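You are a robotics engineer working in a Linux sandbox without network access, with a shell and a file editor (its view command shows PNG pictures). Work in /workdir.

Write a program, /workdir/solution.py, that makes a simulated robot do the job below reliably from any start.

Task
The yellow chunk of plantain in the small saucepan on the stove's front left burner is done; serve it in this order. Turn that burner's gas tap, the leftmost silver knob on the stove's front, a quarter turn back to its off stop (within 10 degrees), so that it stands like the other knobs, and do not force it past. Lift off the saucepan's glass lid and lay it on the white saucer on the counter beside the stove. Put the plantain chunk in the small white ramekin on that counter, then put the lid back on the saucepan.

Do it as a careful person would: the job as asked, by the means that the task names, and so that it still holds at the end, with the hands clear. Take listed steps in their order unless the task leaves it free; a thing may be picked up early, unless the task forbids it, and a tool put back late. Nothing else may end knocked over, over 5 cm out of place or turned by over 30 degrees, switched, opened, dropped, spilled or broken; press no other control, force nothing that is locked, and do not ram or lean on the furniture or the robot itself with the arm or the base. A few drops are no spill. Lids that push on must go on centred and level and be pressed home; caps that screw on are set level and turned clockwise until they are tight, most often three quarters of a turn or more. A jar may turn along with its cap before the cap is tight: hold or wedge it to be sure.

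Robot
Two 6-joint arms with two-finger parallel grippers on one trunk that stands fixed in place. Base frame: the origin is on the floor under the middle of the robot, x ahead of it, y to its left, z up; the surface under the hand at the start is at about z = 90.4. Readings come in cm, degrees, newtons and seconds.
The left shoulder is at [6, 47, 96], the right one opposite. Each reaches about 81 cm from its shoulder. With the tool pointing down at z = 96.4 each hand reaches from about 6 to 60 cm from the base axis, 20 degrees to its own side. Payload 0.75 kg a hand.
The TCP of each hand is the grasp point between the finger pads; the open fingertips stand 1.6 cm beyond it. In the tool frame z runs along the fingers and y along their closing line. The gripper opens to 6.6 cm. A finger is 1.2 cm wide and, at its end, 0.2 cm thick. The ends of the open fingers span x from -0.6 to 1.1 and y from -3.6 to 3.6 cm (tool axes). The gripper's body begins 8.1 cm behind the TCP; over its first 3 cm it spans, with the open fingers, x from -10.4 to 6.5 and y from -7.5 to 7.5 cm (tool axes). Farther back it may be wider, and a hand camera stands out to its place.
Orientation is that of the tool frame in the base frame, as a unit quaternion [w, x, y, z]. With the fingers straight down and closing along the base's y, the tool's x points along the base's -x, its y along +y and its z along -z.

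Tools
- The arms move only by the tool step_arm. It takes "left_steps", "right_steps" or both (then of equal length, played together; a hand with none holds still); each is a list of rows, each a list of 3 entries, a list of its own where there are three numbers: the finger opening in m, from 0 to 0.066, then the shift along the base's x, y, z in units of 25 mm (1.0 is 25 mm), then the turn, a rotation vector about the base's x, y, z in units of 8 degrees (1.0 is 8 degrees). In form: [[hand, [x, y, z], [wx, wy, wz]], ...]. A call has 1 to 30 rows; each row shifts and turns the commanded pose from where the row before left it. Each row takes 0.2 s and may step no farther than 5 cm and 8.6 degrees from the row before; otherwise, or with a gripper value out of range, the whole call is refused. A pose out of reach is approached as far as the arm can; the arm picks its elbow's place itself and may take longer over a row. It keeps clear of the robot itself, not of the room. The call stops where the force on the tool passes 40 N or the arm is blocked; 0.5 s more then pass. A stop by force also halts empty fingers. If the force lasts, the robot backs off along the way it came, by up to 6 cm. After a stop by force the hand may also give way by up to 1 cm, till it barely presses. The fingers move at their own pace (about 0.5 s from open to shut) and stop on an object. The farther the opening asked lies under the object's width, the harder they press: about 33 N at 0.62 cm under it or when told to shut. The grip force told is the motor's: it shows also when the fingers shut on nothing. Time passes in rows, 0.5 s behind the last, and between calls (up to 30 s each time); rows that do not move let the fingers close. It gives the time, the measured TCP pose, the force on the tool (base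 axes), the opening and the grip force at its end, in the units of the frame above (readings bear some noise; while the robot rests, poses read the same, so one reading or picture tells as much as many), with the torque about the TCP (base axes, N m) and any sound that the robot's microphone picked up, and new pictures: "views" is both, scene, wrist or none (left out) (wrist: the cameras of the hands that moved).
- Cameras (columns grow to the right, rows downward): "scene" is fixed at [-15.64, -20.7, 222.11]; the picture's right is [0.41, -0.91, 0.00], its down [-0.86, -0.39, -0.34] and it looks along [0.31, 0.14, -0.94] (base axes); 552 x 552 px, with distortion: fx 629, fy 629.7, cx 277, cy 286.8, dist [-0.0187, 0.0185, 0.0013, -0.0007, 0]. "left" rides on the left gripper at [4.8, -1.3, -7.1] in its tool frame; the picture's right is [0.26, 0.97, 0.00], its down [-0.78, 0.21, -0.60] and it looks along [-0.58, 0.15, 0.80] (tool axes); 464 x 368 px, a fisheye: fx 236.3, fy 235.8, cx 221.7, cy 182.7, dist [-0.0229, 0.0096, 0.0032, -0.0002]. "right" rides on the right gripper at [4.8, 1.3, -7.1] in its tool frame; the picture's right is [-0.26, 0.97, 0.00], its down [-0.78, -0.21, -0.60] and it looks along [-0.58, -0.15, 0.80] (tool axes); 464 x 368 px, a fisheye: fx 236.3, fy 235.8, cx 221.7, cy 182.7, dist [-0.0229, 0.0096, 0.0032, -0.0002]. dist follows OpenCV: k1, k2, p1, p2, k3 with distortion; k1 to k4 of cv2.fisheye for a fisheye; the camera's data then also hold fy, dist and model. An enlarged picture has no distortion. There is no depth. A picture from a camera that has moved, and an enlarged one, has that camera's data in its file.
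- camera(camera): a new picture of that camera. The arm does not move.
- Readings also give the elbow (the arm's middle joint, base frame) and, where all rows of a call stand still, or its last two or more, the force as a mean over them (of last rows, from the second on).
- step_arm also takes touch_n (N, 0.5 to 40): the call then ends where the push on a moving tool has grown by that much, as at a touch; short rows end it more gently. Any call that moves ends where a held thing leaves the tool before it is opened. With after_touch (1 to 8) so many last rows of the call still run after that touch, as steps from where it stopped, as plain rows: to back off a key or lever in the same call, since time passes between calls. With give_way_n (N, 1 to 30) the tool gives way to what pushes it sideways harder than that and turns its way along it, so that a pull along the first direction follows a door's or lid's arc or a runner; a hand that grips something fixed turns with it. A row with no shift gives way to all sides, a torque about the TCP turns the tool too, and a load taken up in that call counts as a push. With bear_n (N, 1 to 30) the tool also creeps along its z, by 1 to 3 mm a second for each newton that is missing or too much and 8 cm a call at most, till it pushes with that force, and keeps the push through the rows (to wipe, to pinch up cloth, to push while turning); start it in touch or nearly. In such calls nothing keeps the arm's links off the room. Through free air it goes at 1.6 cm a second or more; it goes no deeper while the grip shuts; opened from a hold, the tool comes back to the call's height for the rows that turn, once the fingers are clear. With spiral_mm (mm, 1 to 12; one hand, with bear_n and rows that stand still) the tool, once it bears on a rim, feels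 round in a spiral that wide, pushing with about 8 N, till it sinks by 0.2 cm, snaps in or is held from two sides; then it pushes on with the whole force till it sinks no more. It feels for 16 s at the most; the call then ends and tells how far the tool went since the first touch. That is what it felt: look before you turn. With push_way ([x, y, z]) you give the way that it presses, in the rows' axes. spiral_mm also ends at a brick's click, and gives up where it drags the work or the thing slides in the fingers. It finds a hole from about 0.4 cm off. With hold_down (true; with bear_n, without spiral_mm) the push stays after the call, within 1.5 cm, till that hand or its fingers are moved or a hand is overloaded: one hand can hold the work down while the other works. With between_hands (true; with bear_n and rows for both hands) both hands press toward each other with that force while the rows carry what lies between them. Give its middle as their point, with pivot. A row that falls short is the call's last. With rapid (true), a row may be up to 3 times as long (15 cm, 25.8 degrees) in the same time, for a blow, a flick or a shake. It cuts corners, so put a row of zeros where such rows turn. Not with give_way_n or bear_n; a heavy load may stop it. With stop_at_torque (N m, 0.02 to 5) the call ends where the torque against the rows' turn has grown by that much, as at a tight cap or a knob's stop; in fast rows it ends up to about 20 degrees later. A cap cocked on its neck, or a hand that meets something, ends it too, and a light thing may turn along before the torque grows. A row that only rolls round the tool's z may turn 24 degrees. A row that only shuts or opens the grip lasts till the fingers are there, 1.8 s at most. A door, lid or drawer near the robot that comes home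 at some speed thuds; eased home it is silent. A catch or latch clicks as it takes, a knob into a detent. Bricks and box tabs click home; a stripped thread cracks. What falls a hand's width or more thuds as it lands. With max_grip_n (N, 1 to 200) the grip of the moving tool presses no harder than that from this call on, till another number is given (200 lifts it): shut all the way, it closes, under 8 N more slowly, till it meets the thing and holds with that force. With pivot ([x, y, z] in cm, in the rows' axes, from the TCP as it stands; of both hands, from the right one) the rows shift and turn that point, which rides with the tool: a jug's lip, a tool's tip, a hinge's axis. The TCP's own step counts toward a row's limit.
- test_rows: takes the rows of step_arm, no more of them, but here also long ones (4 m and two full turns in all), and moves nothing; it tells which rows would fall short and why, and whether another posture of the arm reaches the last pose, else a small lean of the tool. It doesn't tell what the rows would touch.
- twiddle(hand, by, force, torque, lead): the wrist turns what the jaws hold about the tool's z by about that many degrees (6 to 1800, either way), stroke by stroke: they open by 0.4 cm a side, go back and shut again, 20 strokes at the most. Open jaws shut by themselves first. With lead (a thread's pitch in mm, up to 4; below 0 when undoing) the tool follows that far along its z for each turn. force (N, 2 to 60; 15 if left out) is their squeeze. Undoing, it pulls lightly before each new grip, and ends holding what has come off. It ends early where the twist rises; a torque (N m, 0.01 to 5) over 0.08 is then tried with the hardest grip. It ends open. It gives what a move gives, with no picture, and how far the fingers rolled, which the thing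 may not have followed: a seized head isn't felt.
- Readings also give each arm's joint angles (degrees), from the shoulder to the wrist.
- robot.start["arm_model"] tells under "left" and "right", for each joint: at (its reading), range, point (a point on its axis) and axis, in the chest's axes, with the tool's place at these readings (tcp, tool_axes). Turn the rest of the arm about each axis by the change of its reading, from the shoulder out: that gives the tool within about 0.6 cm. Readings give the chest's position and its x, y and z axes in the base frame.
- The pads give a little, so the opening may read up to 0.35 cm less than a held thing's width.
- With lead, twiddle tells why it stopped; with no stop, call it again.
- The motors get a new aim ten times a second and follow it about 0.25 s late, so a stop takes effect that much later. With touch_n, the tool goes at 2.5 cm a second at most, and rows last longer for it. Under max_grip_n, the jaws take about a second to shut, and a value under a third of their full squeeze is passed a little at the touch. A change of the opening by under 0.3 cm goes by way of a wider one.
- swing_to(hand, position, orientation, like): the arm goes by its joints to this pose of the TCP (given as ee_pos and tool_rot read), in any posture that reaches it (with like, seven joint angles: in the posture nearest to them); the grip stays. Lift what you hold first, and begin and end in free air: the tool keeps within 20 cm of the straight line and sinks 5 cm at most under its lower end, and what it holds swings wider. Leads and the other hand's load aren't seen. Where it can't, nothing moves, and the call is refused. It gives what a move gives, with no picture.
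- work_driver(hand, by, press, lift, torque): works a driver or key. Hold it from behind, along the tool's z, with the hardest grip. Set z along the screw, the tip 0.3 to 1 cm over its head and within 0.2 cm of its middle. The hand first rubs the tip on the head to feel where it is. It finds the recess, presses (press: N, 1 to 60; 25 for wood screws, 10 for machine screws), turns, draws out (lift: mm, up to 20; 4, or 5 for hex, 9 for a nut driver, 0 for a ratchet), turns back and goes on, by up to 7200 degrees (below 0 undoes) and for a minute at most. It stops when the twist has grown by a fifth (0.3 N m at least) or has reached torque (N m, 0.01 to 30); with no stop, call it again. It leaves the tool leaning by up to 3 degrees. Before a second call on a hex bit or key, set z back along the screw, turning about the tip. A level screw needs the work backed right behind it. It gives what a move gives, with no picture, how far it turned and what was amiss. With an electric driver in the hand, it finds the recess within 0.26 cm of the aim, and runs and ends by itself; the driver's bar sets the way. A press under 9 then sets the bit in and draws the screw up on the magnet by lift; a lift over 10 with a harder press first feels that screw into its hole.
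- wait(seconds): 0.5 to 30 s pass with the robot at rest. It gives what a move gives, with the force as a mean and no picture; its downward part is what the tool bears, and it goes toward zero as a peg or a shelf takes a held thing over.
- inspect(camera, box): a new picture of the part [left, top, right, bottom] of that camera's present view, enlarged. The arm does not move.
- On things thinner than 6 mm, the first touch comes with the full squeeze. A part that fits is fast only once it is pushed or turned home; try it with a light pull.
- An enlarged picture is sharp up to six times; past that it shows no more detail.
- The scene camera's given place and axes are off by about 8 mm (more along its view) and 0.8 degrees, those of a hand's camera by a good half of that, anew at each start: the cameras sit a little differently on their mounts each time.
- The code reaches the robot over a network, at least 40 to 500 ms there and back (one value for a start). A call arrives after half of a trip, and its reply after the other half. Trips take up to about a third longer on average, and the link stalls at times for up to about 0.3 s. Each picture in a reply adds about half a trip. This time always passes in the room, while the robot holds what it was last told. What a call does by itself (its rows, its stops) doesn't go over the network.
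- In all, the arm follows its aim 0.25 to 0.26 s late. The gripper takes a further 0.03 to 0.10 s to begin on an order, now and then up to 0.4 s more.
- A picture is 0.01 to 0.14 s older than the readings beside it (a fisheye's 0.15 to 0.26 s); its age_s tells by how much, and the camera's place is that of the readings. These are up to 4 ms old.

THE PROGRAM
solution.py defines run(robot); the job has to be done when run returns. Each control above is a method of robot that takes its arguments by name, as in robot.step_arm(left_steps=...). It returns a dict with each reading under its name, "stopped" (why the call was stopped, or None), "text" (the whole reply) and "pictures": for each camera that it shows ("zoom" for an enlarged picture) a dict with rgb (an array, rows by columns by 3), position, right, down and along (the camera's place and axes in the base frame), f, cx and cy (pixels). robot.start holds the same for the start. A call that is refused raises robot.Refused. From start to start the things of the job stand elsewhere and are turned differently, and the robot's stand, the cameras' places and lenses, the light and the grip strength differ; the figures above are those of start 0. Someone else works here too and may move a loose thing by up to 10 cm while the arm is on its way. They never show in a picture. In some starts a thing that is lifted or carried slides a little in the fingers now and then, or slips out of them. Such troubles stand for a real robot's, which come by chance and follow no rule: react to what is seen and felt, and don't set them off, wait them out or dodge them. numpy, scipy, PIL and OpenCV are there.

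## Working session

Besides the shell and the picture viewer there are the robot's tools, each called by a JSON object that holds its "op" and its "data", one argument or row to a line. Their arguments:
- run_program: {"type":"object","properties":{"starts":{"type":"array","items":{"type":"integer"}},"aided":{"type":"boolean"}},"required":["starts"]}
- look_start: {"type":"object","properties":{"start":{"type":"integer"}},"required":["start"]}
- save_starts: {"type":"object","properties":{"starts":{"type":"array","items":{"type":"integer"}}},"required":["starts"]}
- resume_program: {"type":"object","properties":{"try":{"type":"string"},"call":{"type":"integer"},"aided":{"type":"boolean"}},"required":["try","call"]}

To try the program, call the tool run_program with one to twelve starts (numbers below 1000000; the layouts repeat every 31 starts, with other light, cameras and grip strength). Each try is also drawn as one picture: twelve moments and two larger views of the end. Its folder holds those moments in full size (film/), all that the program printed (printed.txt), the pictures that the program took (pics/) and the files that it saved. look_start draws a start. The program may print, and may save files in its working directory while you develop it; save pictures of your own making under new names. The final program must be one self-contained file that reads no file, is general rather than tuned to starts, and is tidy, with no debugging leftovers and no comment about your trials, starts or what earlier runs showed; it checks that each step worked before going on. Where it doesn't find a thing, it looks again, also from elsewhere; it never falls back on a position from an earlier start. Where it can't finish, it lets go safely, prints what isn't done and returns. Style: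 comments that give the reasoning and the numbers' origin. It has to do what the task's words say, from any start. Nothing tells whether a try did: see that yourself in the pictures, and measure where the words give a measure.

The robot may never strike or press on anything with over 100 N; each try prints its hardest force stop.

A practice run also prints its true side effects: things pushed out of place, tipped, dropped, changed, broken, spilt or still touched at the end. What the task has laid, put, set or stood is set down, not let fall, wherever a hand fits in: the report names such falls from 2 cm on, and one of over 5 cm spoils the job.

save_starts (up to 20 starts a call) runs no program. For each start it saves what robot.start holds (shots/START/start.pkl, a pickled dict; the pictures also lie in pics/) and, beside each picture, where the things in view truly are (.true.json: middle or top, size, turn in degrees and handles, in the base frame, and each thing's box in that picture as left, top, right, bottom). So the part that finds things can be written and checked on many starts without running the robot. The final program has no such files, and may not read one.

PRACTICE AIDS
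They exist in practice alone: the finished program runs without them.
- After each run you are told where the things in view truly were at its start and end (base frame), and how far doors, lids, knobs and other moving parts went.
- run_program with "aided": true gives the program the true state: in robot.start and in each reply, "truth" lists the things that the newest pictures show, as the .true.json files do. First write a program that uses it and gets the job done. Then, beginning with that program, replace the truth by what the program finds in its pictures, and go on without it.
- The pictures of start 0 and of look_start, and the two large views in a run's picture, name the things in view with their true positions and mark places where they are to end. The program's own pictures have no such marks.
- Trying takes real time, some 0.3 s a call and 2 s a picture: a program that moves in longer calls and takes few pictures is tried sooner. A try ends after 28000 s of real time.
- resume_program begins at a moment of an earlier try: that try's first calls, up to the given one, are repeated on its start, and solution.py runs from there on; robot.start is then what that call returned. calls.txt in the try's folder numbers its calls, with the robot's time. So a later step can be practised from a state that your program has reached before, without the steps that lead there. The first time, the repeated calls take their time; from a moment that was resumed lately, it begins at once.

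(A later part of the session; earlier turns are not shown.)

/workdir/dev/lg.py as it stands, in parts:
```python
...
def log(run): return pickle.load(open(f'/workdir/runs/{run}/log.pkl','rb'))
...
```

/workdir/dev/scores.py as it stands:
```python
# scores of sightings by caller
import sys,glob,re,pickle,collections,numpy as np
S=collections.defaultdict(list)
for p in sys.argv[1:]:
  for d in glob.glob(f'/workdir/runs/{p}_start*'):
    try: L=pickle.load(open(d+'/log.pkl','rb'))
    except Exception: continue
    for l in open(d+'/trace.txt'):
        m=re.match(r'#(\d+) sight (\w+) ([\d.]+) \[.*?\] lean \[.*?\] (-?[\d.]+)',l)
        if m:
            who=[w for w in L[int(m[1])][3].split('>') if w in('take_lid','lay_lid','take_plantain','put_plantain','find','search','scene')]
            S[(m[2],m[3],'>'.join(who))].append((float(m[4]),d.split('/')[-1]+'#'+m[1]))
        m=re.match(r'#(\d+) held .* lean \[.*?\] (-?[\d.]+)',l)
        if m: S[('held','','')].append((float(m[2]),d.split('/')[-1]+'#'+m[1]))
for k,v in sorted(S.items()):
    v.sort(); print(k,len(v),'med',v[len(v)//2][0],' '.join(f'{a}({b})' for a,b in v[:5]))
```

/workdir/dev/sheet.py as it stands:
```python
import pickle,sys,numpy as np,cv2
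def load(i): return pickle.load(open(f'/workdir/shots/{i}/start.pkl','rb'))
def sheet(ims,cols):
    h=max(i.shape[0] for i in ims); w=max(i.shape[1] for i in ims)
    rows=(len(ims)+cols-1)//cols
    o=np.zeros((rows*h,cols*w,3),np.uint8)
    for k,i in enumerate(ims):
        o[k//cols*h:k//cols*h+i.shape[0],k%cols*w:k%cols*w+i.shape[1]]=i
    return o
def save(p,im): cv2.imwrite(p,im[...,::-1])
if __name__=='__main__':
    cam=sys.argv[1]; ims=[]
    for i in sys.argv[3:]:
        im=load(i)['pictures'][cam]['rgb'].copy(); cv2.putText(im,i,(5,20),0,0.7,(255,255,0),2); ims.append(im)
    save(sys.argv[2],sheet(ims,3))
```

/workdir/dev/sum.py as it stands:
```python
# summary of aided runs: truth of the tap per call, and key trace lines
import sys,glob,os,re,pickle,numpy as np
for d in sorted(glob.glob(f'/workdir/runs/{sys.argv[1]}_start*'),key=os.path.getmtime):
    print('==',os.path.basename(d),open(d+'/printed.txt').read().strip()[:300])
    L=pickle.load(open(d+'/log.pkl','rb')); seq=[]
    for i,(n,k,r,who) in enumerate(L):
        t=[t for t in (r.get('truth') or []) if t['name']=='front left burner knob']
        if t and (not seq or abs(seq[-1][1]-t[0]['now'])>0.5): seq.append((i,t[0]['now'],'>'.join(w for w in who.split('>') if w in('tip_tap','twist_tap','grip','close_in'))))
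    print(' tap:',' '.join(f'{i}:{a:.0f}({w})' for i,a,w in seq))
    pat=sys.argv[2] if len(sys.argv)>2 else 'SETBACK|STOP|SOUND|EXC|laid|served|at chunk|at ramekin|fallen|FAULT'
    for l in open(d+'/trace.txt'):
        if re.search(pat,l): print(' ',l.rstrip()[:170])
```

{"op": "run_program", "data": {
  "starts": [113,114,116,117,119,120,121,122,123],
  "aided": true
}}

```text
start 113: the program ran to its end; ended at 336 s after 225 calls; force stops 0; side effects: none; picture: runs/027_start113/film.png
truly, at the start (base frame, cm): front left burner knob middle [28.1, -17.4, 85.4], turned to 90.0 degrees (shut 0.0, open 160.0); saucepan lid middle [43.5, -20.8, 103.0], turned -90.0 degrees; saucer middle [54.3, 14.4, 90.9], turned -52.0 degrees; fried plantain chunk middle [43.5, -20.8, 95.3], turned -90.0 degrees; ramekin middle [33.8, 1.2, 92.5], turned -82.0 degrees; saucepan middle [41.1, -26.7, 97.5], turned -112.0 degrees; stew pot lid middle [47.5, -49.0, 104.3], turned -90.0 degrees; back left burner knob middle [28.1, -24.9, 85.4], turned to 0.0 degrees (shut 0.0, open 160.0); oven knob middle [28.1, -35.0, 85.4], turned to 0.0 degrees (shut 0.0, open 210.0); stew pot middle [47.5, -49.0, 97.7], turned -30.0 degrees; back right burner knob middle [28.1, -44.8, 85.4], turned to 0.0 degrees (shut 0.0, open 160.0); spark button middle [28.5, -11.0, 85.1], slid to -0.0 (shut 0.0, open 0.4); front right burner knob middle [28.1, -52.6, 85.4], turned to 0.0 degrees (shut 0.0, open 160.0); tall pot lid middle [68.5, -21.8, 108.0], turned -90.0 degrees; tall pot middle [68.5, -21.8, 99.6], turned -70.0 degrees
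truly, at the end (base frame, cm): front left burner knob middle [28.1, -17.4, 85.4], turned to -0.0 degrees (shut 0.0, open 160.0); saucepan lid middle [43.5, -20.7, 103.0], turned -87.0 degrees; saucer middle [54.2, 14.4, 90.9], turned -52.0 degrees; fried plantain chunk middle [33.7, 1.3, 92.1], turned -65.0 degrees; ramekin middle [33.8, 1.2, 92.5], turned -82.0 degrees; saucepan middle [41.1, -26.7, 97.5], turned -112.0 degrees; stew pot lid middle [47.5, -49.0, 104.3], turned -90.0 degrees; back left burner knob middle [28.1, -24.9, 85.4], turned to 0.0 degrees (shut 0.0, open 160.0); oven knob middle [28.1, -35.0, 85.4], turned to 0.0 degrees (shut 0.0, open 210.0); stew pot middle [47.5, -49.0, 97.7], turned -30.0 degrees; back right burner knob middle [28.1, -44.8, 85.4], turned to 0.0 degrees (shut 0.0, open 160.0); spark button middle [28.5, -11.0, 85.1], slid to -0.0 (shut 0.0, open 0.4); tall pot lid middle [68.5, -21.8, 108.0], turned -90.0 degrees; front right burner knob middle [28.1, -52.6, 85.4], turned to 0.0 degrees (shut 0.0, open 160.0); tall pot middle [68.5, -21.8, 99.6], turned -70.0 degrees; white mug middle [71.4, 47.8, 137.2], turned -91.0 degrees
truly, parts that move: front left burner knob turns from 0 (shut) to 160 (open) degrees: 90 at the start, -0 to 90 on the way, -0 at the end; back left burner knob turns from 0 (shut) to 160 (open) degrees: 0 at the start, 0 to 0 on the way, 0 at the end; oven knob turns from 0 (shut) to 210 (open) degrees: 0 at the start, 0 to 0 on the way, 0 at the end; back right burner knob turns from 0 (shut) to 160 (open) degrees: 0 at the start, 0 to 0 on the way, 0 at the end; spark button slides from 0 (shut) to 4 (open) mm: -0 at the start, -0 to -0 on the way, -0 at the end; front right burner knob turns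 from 0 (shut) to 160 (open) degrees: 0 at the start, 0 to 0 on the way, 0 at the end; oven door turns from 0 (shut) to 88 (open) degrees: -0 at the start, -0 to -0 on the way, -0 at the end; hood fan turns from 0 (shut) to 360 (open) degrees: 0 at the start, 0 to 0 on the way, 0 at the end

start 114: the program ran to its end; ended at 137 s after 120 calls; force stops 0; side effects: none; picture: runs/027_start114/film.png
truly, at the start (base frame, cm): front left burner knob middle [28.1, -32.4, 85.4], turned to 90.0 degrees (shut 0.0, open 160.0); saucepan lid middle [43.5, -35.8, 103.0], turned -90.0 degrees; saucer middle [54.9, -9.1, 90.9], turned 100.0 degrees; fried plantain chunk middle [43.5, -35.8, 95.3], turned -90.0 degrees; ramekin middle [34.7, -12.3, 92.5], turned -97.0 degrees; saucepan middle [41.1, -41.7, 97.5], turned -112.0 degrees; back left burner knob middle [28.1, -39.9, 85.4], turned to 0.0 degrees (shut 0.0, open 160.0); oven knob middle [28.1, -50.0, 85.4], turned to 0.0 degrees (shut 0.0, open 210.0); stew pot lid middle [47.5, -64.0, 104.3], turned -90.0 degrees; spark button middle [28.5, -26.0, 85.1], slid to -0.0 (shut 0.0, open 0.4); gas valve middle [20.0, -75.8, 116.8], turned to -0.0 degrees (shut 0.0, open 90.0); stew pot middle [47.5, -64.0, 97.7], turned -30.0 degrees; back right burner knob middle [28.1, -59.8, 85.4], turned to 0.0 degrees (shut 0.0, open 160.0); tall pot lid middle [68.5, -36.8, 108.0], turned -90.0 degrees; front right burner knob middle [28.1, -67.6, 85.4], turned to 0.0 degrees (shut 0.0, open 160.0); white mug middle [71.4, 45.0, 137.2], turned -91.0 degrees
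truly, at the end (base frame, cm): front left burner knob middle [28.1, -32.4, 85.4], turned to 90.0 degrees (shut 0.0, open 160.0); saucepan lid middle [43.5, -35.8, 103.0], turned -90.0 degrees; saucer middle [54.9, -9.1, 90.9], turned 100.0 degrees; fried plantain chunk middle [43.5, -35.8, 95.3], turned -90.0 degrees; ramekin middle [34.7, -12.3, 92.5], turned -97.0 degrees; saucepan middle [41.1, -41.7, 97.5], turned -112.0 degrees; back left burner knob middle [28.1, -39.9, 85.4], turned to 0.0 degrees (shut 0.0, open 160.0); oven knob middle [28.1, -50.0, 85.4], turned to 0.0 degrees (shut 0.0, open 210.0); stew pot lid middle [47.5, -64.0, 104.3], turned -90.0 degrees; spark button middle [28.5, -26.0, 85.1], slid to -0.0 (shut 0.0, open 0.4); stew pot middle [47.5, -64.0, 97.7], turned -30.0 degrees; back right burner knob middle [28.1, -59.8, 85.4], turned to 0.0 degrees (shut 0.0, open 160.0); tall pot lid middle [68.5, -36.8, 108.0], turned -90.0 degrees; front right burner knob middle [28.1, -67.6, 85.4], turned to 0.0 degrees (shut 0.0, open 160.0); white mug middle [71.4, 45.0, 137.2], turned -91.0 degrees
truly, parts that move: front left burner knob turns from 0 (shut) to 160 (open) degrees: 90 at the start, 90 to 90 on the way, 90 at the end; back left burner knob turns from 0 (shut) to 160 (open) degrees: 0 at the start, 0 to 0 on the way, 0 at the end; oven knob turns from 0 (shut) to 210 (open) degrees: 0 at the start, 0 to 0 on the way, 0 at the end; spark button slides from 0 (shut) to 4 (open) mm: -0 at the start, -0 to -0 on the way, -0 at the end; gas valve turns from 0 (shut) to 90 (open) degrees: -0 at the start, -0 to -0 on the way, -0 at the end; back right burner knob turns from 0 (shut) to 160 (open) degrees: 0 at the start, 0 to 0 on the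 way, 0 at the end; front right burner knob turns from 0 (shut) to 160 (open) degrees: 0 at the start, 0 to 0 on the way, 0 at the end; oven door turns from 0 (shut) to 88 (open) degrees: -0 at the start, -0 to -0 on the way, -0 at the end
Not done: turn the gas tap off; find the saucer and the ramekin; lay the lid on the saucer; put the plantain in the ramekin; put the lid back on the saucepan. The reason: the gas tap was not recognised from close by.

start 116: the program ran to its end; ended at 314 s after 227 calls; force stops 0; side effects: none; picture: runs/027_start116/film.png
truly, at the start (base frame, cm): front left burner knob middle [28.1, -17.4, 85.4], turned to 90.0 degrees (shut 0.0, open 160.0); saucepan lid middle [43.5, -20.8, 103.0], turned -90.0 degrees; saucer middle [55.3, 8.8, 90.9], turned 133.0 degrees; fried plantain chunk middle [43.5, -20.8, 95.3], turned -90.0 degrees; ramekin middle [36.6, 7.8, 92.5], turned 171.0 degrees; saucepan middle [41.1, -26.7, 97.5], turned -112.0 degrees; back left burner knob middle [28.1, -24.9, 85.4], turned to 0.0 degrees (shut 0.0, open 160.0); spark button middle [28.5, -11.0, 85.1], slid to -0.0 (shut 0.0, open 0.4); oven knob middle [28.1, -35.0, 85.4], turned to 0.0 degrees (shut 0.0, open 210.0); stew pot lid middle [47.5, -49.0, 104.3], turned -90.0 degrees; stew pot middle [47.5, -49.0, 97.7], turned -30.0 degrees; back right burner knob middle [28.1, -44.8, 85.4], turned to 0.0 degrees (shut 0.0, open 160.0); tall pot lid middle [68.5, -21.8, 108.0], turned -90.0 degrees; gas valve middle [20.0, -60.8, 116.8], turned to -0.0 degrees (shut 0.0, open 90.0); tall pot middle [68.5, -21.8, 99.6], turned -70.0 degrees
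truly, at the end (base frame, cm): front left burner knob middle [28.1, -17.4, 85.4], turned to -0.0 degrees (shut 0.0, open 160.0); saucepan lid middle [43.3, -20.8, 103.0], turned -88.0 degrees; saucer middle [55.3, 8.8, 90.9], turned 133.0 degrees; fried plantain chunk middle [37.1, 8.9, 92.1], turned -63.0 degrees; ramekin middle [36.6, 7.8, 92.5], turned 171.0 degrees; saucepan middle [41.1, -26.7, 97.5], turned -112.0 degrees; back left burner knob middle [28.1, -24.9, 85.4], turned to 0.0 degrees (shut 0.0, open 160.0); spark button middle [28.5, -11.0, 85.1], slid to -0.0 (shut 0.0, open 0.4); oven knob middle [28.1, -35.0, 85.4], turned to 0.0 degrees (shut 0.0, open 210.0); stew pot lid middle [47.5, -49.0, 104.3], turned -90.0 degrees; stew pot middle [47.5, -49.0, 97.7], turned -30.0 degrees; tall pot lid middle [68.5, -21.8, 108.0], turned -90.0 degrees; back right burner knob middle [28.1, -44.8, 85.4], turned to 0.0 degrees (shut 0.0, open 160.0); gas valve middle [20.0, -60.8, 116.8], turned to -0.0 degrees (shut 0.0, open 90.0); tall pot middle [68.5, -21.8, 99.6], turned -70.0 degrees
truly, parts that move: front left burner knob turns from 0 (shut) to 160 (open) degrees: 90 at the start, -0 to 90 on the way, -0 at the end; back left burner knob turns from 0 (shut) to 160 (open) degrees: 0 at the start, 0 to 0 on the way, 0 at the end; spark button slides from 0 (shut) to 4 (open) mm: -0 at the start, -0 to -0 on the way, -0 at the end; oven knob turns from 0 (shut) to 210 (open) degrees: 0 at the start, 0 to 0 on the way, 0 at the end; back right burner knob turns from 0 (shut) to 160 (open) degrees: 0 at the start, 0 to 0 on the way, 0 at the end; gas valve turns from 0 (shut) to 90 (open) degrees: -0 at the start, -0 to -0 on the way, -0 at the end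; front right burner knob turns from 0 (shut) to 160 (open) degrees: 0 at the start, 0 to 0 on the way, 0 at the end; oven door turns from 0 (shut) to 88 (open) degrees: -0 at the start, -0 to -0 on the way, -0 at the end

start 117: the program ran to its end; ended at 213 s after 155 calls; force stops 0; side effects: none; picture: runs/027_start117/film.png
truly, at the start (base frame, cm): front left burner knob middle [33.1, -32.4, 85.4], turned to 90.0 degrees (shut 0.0, open 160.0); saucepan lid middle [48.5, -35.8, 103.0], turned -90.0 degrees; saucer middle [61.9, -11.1, 90.9], turned -128.0 degrees; fried plantain chunk middle [48.5, -35.8, 95.3], turned -90.0 degrees; ramekin middle [42.9, -7.3, 92.5], turned -57.0 degrees; saucepan middle [46.1, -41.7, 97.5], turned -112.0 degrees; spark button middle [33.5, -26.0, 85.1], slid to -0.0 (shut 0.0, open 0.4); back left burner knob middle [33.1, -39.9, 85.4], turned to 0.0 degrees (shut 0.0, open 160.0); oven knob middle [33.1, -50.0, 85.4], turned to 0.0 degrees (shut 0.0, open 210.0); back right burner knob middle [33.1, -59.8, 85.4], turned to 0.0 degrees (shut 0.0, open 160.0); stew pot lid middle [52.5, -64.0, 104.3], turned -90.0 degrees
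truly, at the end (base frame, cm): front left burner knob middle [33.1, -32.4, 85.4], turned to -0.0 degrees (shut 0.0, open 160.0); saucepan lid middle [48.5, -35.7, 103.0], turned -90.0 degrees; saucer middle [62.0, -11.1, 90.9], turned -127.0 degrees; fried plantain chunk middle [42.9, -7.5, 92.1], turned -58.0 degrees; ramekin middle [42.9, -7.3, 92.5], turned -57.0 degrees; saucepan middle [46.1, -41.7, 97.5], turned -112.0 degrees; spark button middle [33.5, -26.0, 85.1], slid to -0.0 (shut 0.0, open 0.4); back left burner knob middle [33.1, -39.9, 85.4], turned to 0.0 degrees (shut 0.0, open 160.0); oven knob middle [33.1, -50.0, 85.4], turned to 0.0 degrees (shut 0.0, open 210.0); stew pot lid middle [52.5, -64.0, 104.3], turned -90.0 degrees; back right burner knob middle [33.1, -59.8, 85.4], turned to 0.0 degrees (shut 0.0, open 160.0)
truly, parts that move: front left burner knob turns from 0 (shut) to 160 (open) degrees: 90 at the start, -0 to 90 on the way, -0 at the end; spark button slides from 0 (shut) to 4 (open) mm: -0 at the start, -0 to -0 on the way, -0 at the end; back left burner knob turns from 0 (shut) to 160 (open) degrees: 0 at the start, 0 to 0 on the way, 0 at the end; oven knob turns from 0 (shut) to 210 (open) degrees: 0 at the start, 0 to 0 on the way, 0 at the end; back right burner knob turns from 0 (shut) to 160 (open) degrees: 0 at the start, 0 to 0 on the way, 0 at the end; front right burner knob turns from 0 (shut) to 160 (open) degrees: 0 at the start, 0 to 0 on the way, 0 at the end; oven door turns from 0 (shut) to 88 (open) degrees: -0 at the start, -0 to -0 on the way, -0 at the end; hood fan turns from 0 (shut) to 360 (open) degrees: 0 at the start, 0 to 0 on the way, 0 at the end

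start 119: the program ran to its end; ended at 192 s after 149 calls; force stops 0; side effects: none; picture: runs/027_start119/film.png
truly, at the start (base frame, cm): front left burner knob middle [33.1, -37.4, 85.4], turned to 90.0 degrees (shut 0.0, open 160.0); saucepan lid middle [48.5, -40.8, 103.0], turned -90.0 degrees; saucer middle [62.2, -15.9, 90.9], turned 140.0 degrees; fried plantain chunk middle [48.5, -40.8, 95.3], turned -90.0 degrees; ramekin middle [44.0, -4.5, 92.5], turned 152.0 degrees; saucepan middle [46.1, -46.7, 97.5], turned -112.0 degrees; spark button middle [33.5, -31.0, 85.1], slid to -0.0 (shut 0.0, open 0.4); back left burner knob middle [33.1, -44.9, 85.4], turned to 0.0 degrees (shut 0.0, open 160.0); oven knob middle [33.1, -55.0, 85.4], turned to 0.0 degrees (shut 0.0, open 210.0)
truly, at the end (base frame, cm): front left burner knob middle [33.1, -37.4, 85.4], turned to -0.0 degrees (shut 0.0, open 160.0); saucepan lid middle [48.5, -40.7, 103.0], turned -90.0 degrees; saucer middle [62.2, -15.9, 90.9], turned 139.0 degrees; fried plantain chunk middle [44.4, -4.1, 92.1], turned -51.0 degrees; ramekin middle [44.0, -4.5, 92.5], turned 152.0 degrees; saucepan middle [46.1, -46.7, 97.5], turned -112.0 degrees; spark button middle [33.5, -31.0, 85.1], slid to -0.0 (shut 0.0, open 0.4); back left burner knob middle [33.1, -44.9, 85.4], turned to 0.0 degrees (shut 0.0, open 160.0); oven knob middle [33.1, -55.0, 85.4], turned to 0.0 degrees (shut 0.0, open 210.0)
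truly, parts that move: front left burner knob turns from 0 (shut) to 160 (open) degrees: 90 at the start, -0 to 90 on the way, -0 at the end; spark button slides from 0 (shut) to 4 (open) mm: -0 at the start, -0 to -0 on the way, -0 at the end; back left burner knob turns from 0 (shut) to 160 (open) degrees: 0 at the start, 0 to 0 on the way, 0 at the end; oven knob turns from 0 (shut) to 210 (open) degrees: 0 at the start, 0 to 0 on the way, 0 at the end; back right burner knob turns from 0 (shut) to 160 (open) degrees: 0 at the start, 0 to 0 on the way, 0 at the end; front right burner knob turns from 0 (shut) to 160 (open) degrees: 0 at the start, 0 to 0 on the way, 0 at the end; oven door turns from 0 (shut) to 88 (open) degrees: -0 at the start, -0 to -0 on the way, -0 at the end; hood fan turns from 0 (shut) to 360 (open) degrees: 0 at the start, 0 to 0 on the way, 0 at the end

start 120: the program ran to its end; ended at 451 s after 227 calls; force stops 1, the hardest at 40 N; side effects: none; picture: runs/027_start120/film.png
truly, at the start (base frame, cm): front left burner knob middle [28.1, -17.4, 85.4], turned to 90.0 degrees (shut 0.0, open 160.0); saucepan lid middle [43.5, -20.8, 103.0], turned -90.0 degrees; saucer middle [54.4, 6.1, 90.9], turned 176.0 degrees; fried plantain chunk middle [43.5, -20.8, 95.3], turned -90.0 degrees; ramekin middle [34.7, 2.5, 92.5], turned -5.0 degrees; saucepan middle [41.1, -26.7, 97.5], turned -112.0 degrees; stew pot lid middle [47.5, -49.0, 104.3], turned -90.0 degrees; gas valve middle [20.0, -60.8, 116.8], turned to -0.0 degrees (shut 0.0, open 90.0); oven knob middle [28.1, -35.0, 85.4], turned to 0.0 degrees (shut 0.0, open 210.0); back left burner knob middle [28.1, -24.9, 85.4], turned to 0.0 degrees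 (shut 0.0, open 160.0); stew pot middle [47.5, -49.0, 97.7], turned -30.0 degrees; back right burner knob middle [28.1, -44.8, 85.4], turned to 0.0 degrees (shut 0.0, open 160.0); spark button middle [28.5, -11.0, 85.1], slid to -0.0 (shut 0.0, open 0.4); front right burner knob middle [28.1, -52.6, 85.4], turned to 0.0 degrees (shut 0.0, open 160.0); tall pot lid middle [68.5, -21.8, 108.0], turned -90.0 degrees; tall pot middle [68.5, -21.8, 99.6], turned -70.0 degrees
truly, at the end (base frame, cm): front left burner knob middle [28.1, -17.4, 85.4], turned to -0.0 degrees (shut 0.0, open 160.0); saucepan lid middle [43.7, -21.1, 103.1], turned -121.0 degrees; saucer middle [54.5, 6.0, 90.9], turned 177.0 degrees; fried plantain chunk middle [34.6, 2.6, 92.1], turned -65.0 degrees; ramekin middle [34.7, 2.5, 92.5], turned -5.0 degrees; saucepan middle [41.1, -26.7, 97.5], turned -112.0 degrees; stew pot lid middle [47.5, -49.0, 104.3], turned -90.0 degrees; back left burner knob middle [28.1, -24.9, 85.4], turned to 0.0 degrees (shut 0.0, open 160.0); oven knob middle [28.1, -35.0, 85.4], turned to 0.0 degrees (shut 0.0, open 210.0); gas valve middle [20.0, -60.8, 116.8], turned to -0.0 degrees (shut 0.0, open 90.0); stew pot middle [47.5, -49.0, 97.7], turned -30.0 degrees; back right burner knob middle [28.1, -44.8, 85.4], turned to 0.0 degrees (shut 0.0, open 160.0); spark button middle [28.5, -11.0, 85.1], slid to -0.0 (shut 0.0, open 0.4); front right burner knob middle [28.1, -52.6, 85.4], turned to 0.0 degrees (shut 0.0, open 160.0); tall pot lid middle [68.5, -21.8, 108.0], turned -90.0 degrees; tall pot middle [68.5, -21.8, 99.6], turned -70.0 degrees
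truly, parts that move: front left burner knob turns from 0 (shut) to 160 (open) degrees: 90 at the start, -0 to 90 on the way, -0 at the end; gas valve turns from 0 (shut) to 90 (open) degrees: -0 at the start, -0 to -0 on the way, -0 at the end; oven knob turns from 0 (shut) to 210 (open) degrees: 0 at the start, 0 to 0 on the way, 0 at the end; back left burner knob turns from 0 (shut) to 160 (open) degrees: 0 at the start, 0 to 0 on the way, 0 at the end; back right burner knob turns from 0 (shut) to 160 (open) degrees: 0 at the start, 0 to 0 on the way, 0 at the end; spark button slides from 0 (shut) to 4 (open) mm: -0 at the start, -0 to -0 on the way, -0 at the end; front right burner knob turns from 0 (shut) to 160 (open) degrees: 0 at the start, 0 to 0 on the way, 0 at the end; oven door turns from 0 (shut) to 88 (open) degrees: -0 at the start, -0 to -0 on the way, -0 at the end

start 121: the program ran to its end; ended at 216 s after 149 calls; force stops 0; side effects: none; picture: runs/027_start121/film.png
truly, at the start (base frame, cm): front left burner knob middle [28.1, -37.4, 85.4], turned to 90.0 degrees (shut 0.0, open 160.0); saucepan lid middle [43.5, -40.8, 103.0], turned -90.0 degrees; saucer middle [57.1, -6.5, 90.9], turned -23.0 degrees; fried plantain chunk middle [43.5, -40.8, 95.3], turned -90.0 degrees; ramekin middle [35.6, -13.1, 92.5], turned 126.0 degrees; saucepan middle [41.1, -46.7, 97.5], turned -112.0 degrees; spark button middle [28.5, -31.0, 85.1], slid to -0.0 (shut 0.0, open 0.4); back left burner knob middle [28.1, -44.9, 85.4], turned to 0.0 degrees (shut 0.0, open 160.0); oven knob middle [28.1, -55.0, 85.4], turned to 0.0 degrees (shut 0.0, open 210.0); tall pot lid middle [68.5, -41.8, 108.0], turned -90.0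 degrees; stew pot lid middle [47.5, -69.0, 104.3], turned -90.0 degrees; back right burner knob middle [28.1, -64.8, 85.4], turned to 0.0 degrees (shut 0.0, open 160.0); stew pot middle [47.5, -69.0, 97.7], turned -30.0 degrees; tall pot middle [68.5, -41.8, 99.6], turned -70.0 degrees
truly, at the end (base frame, cm): front left burner knob middle [28.1, -37.4, 85.4], turned to -0.0 degrees (shut 0.0, open 160.0); saucepan lid middle [43.4, -40.8, 103.0], turned -90.0 degrees; saucer middle [57.1, -6.4, 90.9], turned -23.0 degrees; fried plantain chunk middle [35.7, -12.8, 92.1], turned -52.0 degrees; ramekin middle [35.6, -13.1, 92.5], turned 126.0 degrees; saucepan middle [41.1, -46.7, 97.5], turned -112.0 degrees; spark button middle [28.5, -31.0, 85.1], slid to -0.0 (shut 0.0, open 0.4); back left burner knob middle [28.1, -44.9, 85.4], turned to 0.0 degrees (shut 0.0, open 160.0); oven knob middle [28.1, -55.0, 85.4], turned to 0.0 degrees (shut 0.0, open 210.0); stew pot lid middle [47.5, -69.0, 104.3], turned -90.0 degrees; tall pot lid middle [68.5, -41.8, 108.0], turned -90.0 degrees; back right burner knob middle [28.1, -64.8, 85.4], turned to 0.0 degrees (shut 0.0, open 160.0)
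truly, parts that move: front left burner knob turns from 0 (shut) to 160 (open) degrees: 90 at the start, -0 to 90 on the way, -0 at the end; spark button slides from 0 (shut) to 4 (open) mm: -0 at the start, -0 to -0 on the way, -0 at the end; back left burner knob turns from 0 (shut) to 160 (open) degrees: 0 at the start, 0 to 0 on the way, 0 at the end; oven knob turns from 0 (shut) to 210 (open) degrees: 0 at the start, 0 to 0 on the way, 0 at the end; back right burner knob turns from 0 (shut) to 160 (open) degrees: 0 at the start, 0 to 0 on the way, 0 at the end; gas valve turns from 0 (shut) to 90 (open) degrees: -0 at the start, -0 to -0 on the way, -0 at the end; front right burner knob turns from 0 (shut) to 160 (open) degrees: 0 at the start, 0 to 0 on the way, 0 at the end; oven door turns from 0 (shut) to 88 (open) degrees: -0 at the start, -0 to -0 on the way, -0 at the end

start 122: the program ran to its end; ended at 330 s after 229 calls; force stops 0; side effects: none; picture: runs/027_start122/film.png
truly, at the start (base frame, cm): front left burner knob middle [38.1, -17.4, 85.4], turned to 90.0 degrees (shut 0.0, open 160.0); saucepan lid middle [53.5, -20.8, 103.0], turned -90.0 degrees; saucer middle [61.5, 13.1, 90.9], turned 75.0 degrees; fried plantain chunk middle [53.5, -20.8, 95.3], turned -90.0 degrees; ramekin middle [46.3, 6.8, 92.5], turned -95.0 degrees; spark button middle [38.5, -11.0, 85.1], slid to -0.0 (shut 0.0, open 0.4); saucepan middle [51.1, -26.7, 97.5], turned -112.0 degrees; back left burner knob middle [38.1, -24.9, 85.4], turned to 0.0 degrees (shut 0.0, open 160.0); oven knob middle [38.1, -35.0, 85.4], turned to 0.0 degrees (shut 0.0, open 210.0)
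truly, at the end (base frame, cm): front left burner knob middle [38.1, -17.4, 85.4], turned to -0.0 degrees (shut 0.0, open 160.0); saucepan lid middle [53.5, -20.8, 103.0], turned -90.0 degrees; saucer middle [61.5, 13.1, 90.9], turned 75.0 degrees; fried plantain chunk middle [47.0, 8.1, 92.1], turned -66.0 degrees; ramekin middle [46.3, 6.8, 92.5], turned -95.0 degrees; spark button middle [38.5, -11.0, 85.1], slid to -0.0 (shut 0.0, open 0.4); saucepan middle [51.1, -26.7, 97.5], turned -112.0 degrees; back left burner knob middle [38.1, -24.9, 85.4], turned to 0.0 degrees (shut 0.0, open 160.0); oven knob middle [38.1, -35.0, 85.4], turned to 0.0 degrees (shut 0.0, open 210.0)
truly, parts that move: front left burner knob turns from 0 (shut) to 160 (open) degrees: 90 at the start, -0 to 90 on the way, -0 at the end; spark button slides from 0 (shut) to 4 (open) mm: -0 at the start, -0 to -0 on the way, -0 at the end; back left burner knob turns from 0 (shut) to 160 (open) degrees: 0 at the start, 0 to 0 on the way, 0 at the end; oven knob turns from 0 (shut) to 210 (open) degrees: 0 at the start, 0 to 0 on the way, 0 at the end; back right burner knob turns from 0 (shut) to 160 (open) degrees: 0 at the start, 0 to 0 on the way, 0 at the end; front right burner knob turns from 0 (shut) to 160 (open) degrees: 0 at the start, 0 to 0 on the way, 0 at the end; gas valve turns from 0 (shut) to 90 (open) degrees: -0 at the start, -0 to -0 on the way, -0 at the end; oven door turns from 0 (shut) to 88 (open) degrees: -0 at the start, -0 to -0 on the way, -0 at the end

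start 123: the program ran to its end; ended at 236 s after 148 calls; force stops 0; side effects: none; picture: runs/027_start123/film.png
truly, at the start (base frame, cm): front left burner knob middle [33.1, -32.4, 85.4], turned to 90.0 degrees (shut 0.0, open 160.0); saucepan lid middle [48.5, -35.8, 103.0], turned -90.0 degrees; saucer middle [61.0, -9.8, 90.9], turned -42.0 degrees; fried plantain chunk middle [48.5, -35.8, 95.3], turned -90.0 degrees; ramekin middle [41.6, -5.4, 92.5], turned -81.0 degrees; saucepan middle [46.1, -41.7, 97.5], turned -112.0 degrees; back left burner knob middle [33.1, -39.9, 85.4], turned to 0.0 degrees (shut 0.0, open 160.0); spark button middle [33.5, -26.0, 85.1], slid to -0.0 (shut 0.0, open 0.4); oven knob middle [33.1, -50.0, 85.4], turned to 0.0 degrees (shut 0.0, open 210.0); stew pot lid middle [52.5, -64.0, 104.3], turned -90.0 degrees; gas valve middle [25.0, -75.8, 116.8], turned to -0.0 degrees (shut 0.0, open 90.0); back right burner knob middle [33.1, -59.8, 85.4], turned to 0.0 degrees (shut 0.0, open 160.0); stew pot middle [52.5, -64.0, 97.7], turned -30.0 degrees
truly, at the end (base frame, cm): front left burner knob middle [33.1, -32.4, 85.4], turned to -0.0 degrees (shut 0.0, open 160.0); saucepan lid middle [48.4, -35.8, 103.0], turned -90.0 degrees; saucer middle [61.1, -9.8, 90.9], turned -43.0 degrees; fried plantain chunk middle [41.6, -5.4, 92.1], turned -55.0 degrees; ramekin middle [41.6, -5.4, 92.5], turned -81.0 degrees; saucepan middle [46.1, -41.7, 97.5], turned -112.0 degrees; back left burner knob middle [33.1, -39.9, 85.4], turned to 0.0 degrees (shut 0.0, open 160.0); spark button middle [33.5, -26.0, 85.1], slid to -0.0 (shut 0.0, open 0.4); oven knob middle [33.1, -50.0, 85.4], turned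 to 0.0 degrees (shut 0.0, open 210.0); stew pot lid middle [52.5, -64.0, 104.3], turned -90.0 degrees; gas valve middle [25.0, -75.8, 116.8], turned to -0.0 degrees (shut 0.0, open 90.0); back right burner knob middle [33.1, -59.8, 85.4], turned to 0.0 degrees (shut 0.0, open 160.0)
truly, parts that move: front left burner knob turns from 0 (shut) to 160 (open) degrees: 90 at the start, -0 to 90 on the way, -0 at the end; back left burner knob turns from 0 (shut) to 160 (open) degrees: 0 at the start, 0 to 0 on the way, 0 at the end; spark button slides from 0 (shut) to 4 (open) mm: -0 at the start, -0 to -0 on the way, -0 at the end; oven knob turns from 0 (shut) to 210 (open) degrees: 0 at the start, 0 to 0 on the way, 0 at the end; gas valve turns from 0 (shut) to 90 (open) degrees: -0 at the start, -0 to -0 on the way, -0 at the end; back right burner knob turns from 0 (shut) to 160 (open) degrees: 0 at the start, 0 to 0 on the way, 0 at the end; front right burner knob turns from 0 (shut) to 160 (open) degrees: 0 at the start, 0 to 0 on the way, 0 at the end; oven door turns from 0 (shut) to 88 (open) degrees: -0 at the start, -0 to -0 on the way, -0 at the end
```

```bash
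cd /workdir; python3 dev/sum.py 027 'SETBACK|STOP|SOUND|EXC|laid saucepan|fallen|FAULT|False'; python3 dev/scores.py 027 | cut -c1-170
```

```text
== 027_start114 Not done: turn the gas tap off; find the saucer and the ramekin; lay the lid on the saucer; put the plantain in the ramekin; put the lid back on the saucepan. The reason: the gas tap was not recognised from close by.
 tap: 0:90()
  #12 SETBACK the gas tap was not recognised from close by
  #27 SETBACK the gas tap was not recognised from close by
  #42 SETBACK the gas tap was not recognised from close by
  #57 SETBACK the gas tap was not recognised from close by
  #72 SETBACK the gas tap was not recognised from close by
  #87 SETBACK the gas tap was not recognised from close by
  #102 SETBACK the gas tap was not recognised from close by
  #117 SETBACK the gas tap was not recognised from close by
== 027_start119 
 tap: 0:90() 17:17(tip_tap) 18:15(tip_tap) 30:-0(twist_tap)
  #147 laid saucepan [-0.13  0.12  0.24] [0.18 0.01]
== 027_start121 
 tap: 0:90() 16:22(tip_tap) 31:-0(twist_tap)
  #147 laid saucepan [-0.12  0.13  0.08] [-0.19  0.19]
== 027_start117 
 tap: 0:90() 22:18(tip_tap) 23:17(tip_tap) 34:20(twist_tap>grip) 35:-0(twist_tap)
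  #153 laid saucepan [-0.01  0.12  0.08] [-0.51  0.05]
== 027_start123 
 tap: 0:90() 17:45(tip_tap) 18:44(tip_tap) 30:35(twist_tap>grip) 31:-0(twist_tap)
  #146 laid saucepan [-0.04 -0.17  0.1 ] [-0.51 -0.01]
== 027_start116 
 tap: 0:90() 17:31(tip_tap) 18:29(tip_tap) 32:-0(twist_tap)
  #225 laid saucepan [-0.36 -0.14  0.08] [0.27 0.49]
== 027_start113 
 tap: 0:90() 19:26(tip_tap) 20:24(tip_tap) 33:24(twist_tap>grip) 34:-0(twist_tap)
  #223 laid saucepan [0.04 0.05 0.16] [-0.04  0.05]
== 027_start122 
 tap: 0:90() 19:20(tip_tap) 32:20(twist_tap>grip) 33:-0(twist_tap)
  #227 laid saucepan [-0.08 -0.02  0.02] [-0.42  0.54]
== 027_start120 
 tap: 0:90() 17:23(tip_tap) 32:-0(twist_tap)
  #74 STOP stopped in row 5 (right hand): the force on the tool passed its limit at 40 N (the readings are from after the stop); the commanded pose is now the measured one 
  #74 SETBACK the right arm was stopped: stopped in row 5 (right hand): the force on the tool passed its limit at 40 N (the readings are from after the stop); the commanded
  #78 fallen scene Sighting(pos=array([53.41,  6.14, 98.48]), up=array([ 0.01, -0.02,  1.  ]), score=np.float64(0.5141156514485677))
  #89 fallen wrist Sighting(pos=array([54.58,  6.02, 97.12]), up=array([ 0.02, -0.  ,  1.  ]), score=np.float64(0.5648863095503587))
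  #225 laid saucepan [0.11 0.16 0.08] [-0.51  0.81]
('held', '', '') 120 med 0.37 0.24(027_start116#98) 0.24(027_start120#103) 0.25(027_start116#177) 0.26(027_start120#110) 0.26(027_start120#112)
('lid', '18.00', 'search>scene') 16 med 0.56 0.46(027_start117#1) 0.49(027_start122#1) 0.55(027_start114#1) 0.55(027_start114#16) 0.55(027_start114#46)
('lid', '3.00', 'lay_lid') 23 med 0.54 0.43(027_start122#227) 0.44(027_start120#190) 0.44(027_start121#77) 0.45(027_start116#190) 0.47(027_start120#119)
('lid', '3.00', 'take_lid>find') 72 med 0.5 0.39(027_start113#93) 0.4(027_start113#55) 0.4(027_start119#52) 0.41(027_start120#167) 0.41(027_start122#51)
('ramekin', '0.80', 'lay_lid') 14 med 0.49 0.31(027_start116#68) 0.35(027_start116#181) 0.39(027_start116#179) 0.39(027_start122#70) 0.4(027_start116#66)
('ramekin', '0.80', 'put_plantain') 16 med 0.52 0.39(027_start119#102) 0.42(027_start117#108) 0.42(027_start119#100) 0.44(027_start121#104) 0.46(027_start121#102)
('ramekin', '28.00', 'search>scene') 8 med 0.65 0.41(027_start121#43) 0.52(027_start119#42) 0.57(027_start123#43) 0.6(027_start117#47) 0.65(027_start122#45)
('ramekin', '3.00', 'lay_lid>find') 7 med 0.58 0.48(027_start116#177) 0.52(027_start122#66) 0.56(027_start122#179) 0.58(027_start113#175) 0.6(027_start113#65)
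('ramekin', '3.00', 'put_plantain') 8 med 0.57 0.51(027_start117#117) 0.52(027_start121#112) 0.54(027_start120#153) 0.55(027_start119#111) 0.57(027_start122#154)
('ramekin', '3.00', 'put_plantain>find') 8 med 0.55 0.42(027_start119#98) 0.49(027_start117#104) 0.49(027_start123#99) 0.52(027_start120#140) 0.55(027_start122#142)
('saucepan', '0.80', 'lay_lid') 16 med 0.48 0.42(027_start113#214) 0.42(027_start122#218) 0.43(027_start116#216) 0.44(027_start120#216) 0.46(027_start117#144)
('saucepan', '3.00', 'lay_lid>find') 8 med 0.52 0.49(027_start122#214) 0.51(027_start117#140) 0.52(027_start119#134) 0.52(027_start121#134) 0.52(027_start123#133)
('saucepan', '3.00', 'take_plantain>find') 8 med 0.63 0.46(027_start113#122) 0.6(027_start116#122) 0.6(027_start120#126) 0.61(027_start122#125) 0.63(027_start123#83)
('saucer', '0.80', 'lay_lid') 18 med 0.47 0.28(027_start116#106) 0.37(027_start120#67) 0.38(027_start116#104) 0.39(027_start117#72) 0.41(027_start113#106)
('saucer', '28.00', 'search>scene') 8 med 0.65 0.53(027_start120#43) 0.58(027_start122#44) 0.61(027_start121#42) 0.63(027_start119#41) 0.65(027_start123#42)
('saucer', '3.00', 'lay_lid>find') 9 med 0.49 0.44(027_start119#62) 0.45(027_start116#102) 0.45(027_start120#106) 0.47(027_start120#63) 0.49(027_start121#64)
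```

```bash
cd /workdir && head -16 runs/027_start114/trace.txt | cut -c1-150; python3 dev/lg.py pics 027_start114 3 1.0 6 8 10 12; python3 dev/lg.py rows 027_start120 60 80; sed -n '/^#6[0-9] \|^#7[0-9] /p;/^#2[12][0-9] /p' runs/027_start120/trace.txt | cut -c1-130; python3 - <<'EOF'
import pickle
L=pickle.load(open('/workdir/runs/027_start120/log.pkl','rb'))
print([t for t in L[225][2]['truth'] if t['name']=='saucepan lid'])
EOF
```

```text
#1 sight lid 18.00 [ 44.18 -36.1  104.95] lean [-0.71  0.47] 0.55 moved [-3.82 -5.09  0.  ]
#6 tap [ 27.76 -31.08  85.13  -0.08   0.51  -3.83  89.22] 0.82 3 8
#8 mount right [-0.18 -0.5   0.47] 0.51
#10 mount right [-0.21 -0.51  0.52] 0.53
#12 mount right [-0.21 -0.51  0.52] 0.49
#12 SETBACK the gas tap was not recognised from close by
#16 sight lid 18.00 [ 44.19 -36.11 104.95] lean [-0.71  0.5 ] 0.55 moved [-3.81 -5.1   0.  ]
#21 tap [ 27.81 -31.14  85.32  -0.11  -0.7    0.19  90.  ] 0.48 4 5
#23 mount right [-0.19 -0.51  0.49] 0.39
#25 mount right [-0.2  -0.51  0.51] 0.49
#27 mount right [-0.2  -0.51  0.51] 0.47
#27 SETBACK the gas tap was not recognised from close by
#31 sight lid 18.00 [ 44.19 -36.11 104.95] lean [-0.66  0.5 ] 0.56 moved [-3.81 -5.1   0.  ]
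#36 tap [ 27.66 -31.03  85.23   0.5    0.8    0.11  88.98] 0.61 3 5
#38 mount right [-0.18 -0.5   0.45] 0.44
#40 mount right [-0.2  -0.51  0.51] 0.49
60 r travel>go d [ 2.96  8.11 -1.55] w5 p [49.13, -5.61, 108.8] F [-15.3, -15.9, -11.3] g 3.89 32.8 
61 r travel>go d [ 2.59  7.87 -5.69] w4 p [51.63, 2.31, 102.78] F [-19.9, -21.4, -8.9] g 3.89 33.5 
62 r travel>go d [ 0.09 -0.05  0.33] w0 p [51.69, 2.4, 103.14] F [-21.8, -21.0, -8.8] g 3.89 33.0 
64 r lay_lid>go d [ 2.01  2.37 -0.97] w0 p [53.88, 4.67, 102.07] F [-24.9, -26.6, -9.7] g 3.89 32.9 
66 r lay_lid>go d [ 0.29  0.68 -1.89] w0 p [54.12, 5.31, 100.17] F [-24.5, -26.6, -7.4] g 3.89 33.0 
68 r lay_lid>go d [ 0.56  0.65 -1.76] w0 p [54.71, 5.97, 98.4] F [-25.0, -27.5, -7.2] g 3.89 32.6 
70 r lay_lid>go d [-0.02 -0.01 -1.19] w1 p [54.7, 6.13, 97.61] F [7.5, 7.4, 6.2] g 3.89 32.9 
71 r move_lid>lay_lid>lower d [0. 0. 0.] w0 p [54.8, 6.19, 96.39] F [18.4, 21.1, 11.0] g 3.89 33.0 
72 r lay_lid>release>grip d [0. 0. 0.] w0 p [54.78, 6.19, 96.39] F [5.2, 4.8, 1.6] g 6.6 0.0 
73 r release>rise d [0. 0. 4.] w0 p [54.62, 6.05, 100.12] F [-25.2, -27.7, -7.3] g 6.6 0.1 
74 r rise>go d [-1.16 -1.27  3.  ] w0 p [54.13, 5.51, 99.69] F [-15.7, -16.7, -1.5] g 6.6 0.0 stopped in row 5 (right hand): the force on the tool passed 
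75 r persist d [-0.74 -0.8   4.03] w0 p [53.69, 5.06, 101.0] F [-7.0, -6.9, -9.3] g 6.6 0.1 
76 r park>go d [-4.45 -4.85 12.  ] w0 p [49.7, 0.72, 112.95] F [-0.4, -1.2, -10.3] g 6.6 0.0 
77 r park>go d [-20.44 -30.66   4.08] w64 p [29.21, -30.12, 120.27] F [11.3, 9.9, 12.8] g 6.6 0.0 
79 r park>go d [0. 0. 0.] w0 p [29.07, -30.29, 120.31] F [4.9, 4.0, 2.9] g 6.6 0.0 
80 r park>go d [ 0.19  0.35 -3.28] w3 p [29.33, -30.02, 117.13] F [11.8, 10.0, 12.2] g 6.6 0.0 
#63 held [-0.03 -0.05  0.05] lean [ 0.17 -0.37] 0.31 3.89
#63 sight saucer 3.00 [54.84  5.93 91.76] lean [-0.29 -0.32] 0.47 moved [0.33 0.71 0.05]
#65 held [-0.03 -0.06  0.05] lean [-0.04 -0.07] 0.35 3.89
#65 sight saucer 0.80 [54.82  6.03 91.79] lean [-0.04  0.06] 0.41 moved [-0.02  0.09  0.03]
#67 held [-0.03 -0.05  0.07] lean [0.07 0.48] 0.35 3.89
#67 sight saucer 0.80 [54.71  5.98 91.81] lean [-0.41  0.51] 0.37 moved [-0.12 -0.    0.04]
#69 held [-0.03 -0.05  0.07] lean [-0.68 -0.05] 0.36 3.89
#70 over seat [0.01 0.17 0.4 ]
#71 on seat [0.11 0.23 0.18]
#74 STOP stopped in row 5 (right hand): the force on the tool passed its limit at 40 N (the readings are from after the stop); the
#74 SETBACK the right arm was stopped: stopped in row 5 (right hand): the force on the tool passed its limit at 40 N (the readings
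#78 fallen scene Sighting(pos=array([53.41,  6.14, 98.48]), up=array([ 0.01, -0.02,  1.  ]), score=np.float64(0.5141156514485677))
#212 held [ 0.   -0.01  0.07] lean [0.24 0.03] 0.40 3.89
#212 sight saucepan 3.00 [ 43.19 -20.63 101.25] lean [-0.14 -0.79] 0.53 moved [-0.11 -0.04  0.09]
#214 held [ 0.   -0.01  0.06] lean [-0.54 -0.71] 0.50 3.89
#214 sight saucepan 0.80 [ 43.25 -20.64 101.1 ] lean [-0.25  0.26] 0.58 moved [ 0.06 -0.01 -0.15]
#216 held [ 0.   -0.01  0.07] lean [-1.22 -0.52] 0.48 3.89
#216 sight saucepan 0.80 [ 43.35 -20.71 101.11] lean [-0.44  0.18] 0.44 moved [ 0.12 -0.07 -0.06]
#218 held [ 0.   -0.01  0.06] lean [-0.04  0.26] 0.43 3.89
#219 over seat [ 0.05  0.   -0.33]
#220 on seat [ 0.15  0.02 -0.02]
#225 sight lid 3.00 [ 43.53 -20.91 105.26] lean [-0.51  0.81] 0.62 moved [-0.03  0.13  0.1 ]
#225 laid saucepan [0.11 0.16 0.08] [-0.51  0.81]
[{'name': 'saucepan lid', 'centre': [43.7, -21.1, 103.1], 'size': [13.8, 13.8, 5.5], 'yaw': -121.0, 'tilt': 1, 'foot_top_z': [100.2, 106.0], 'handles': [[43.7, -21.1, 105.1]]}]
```

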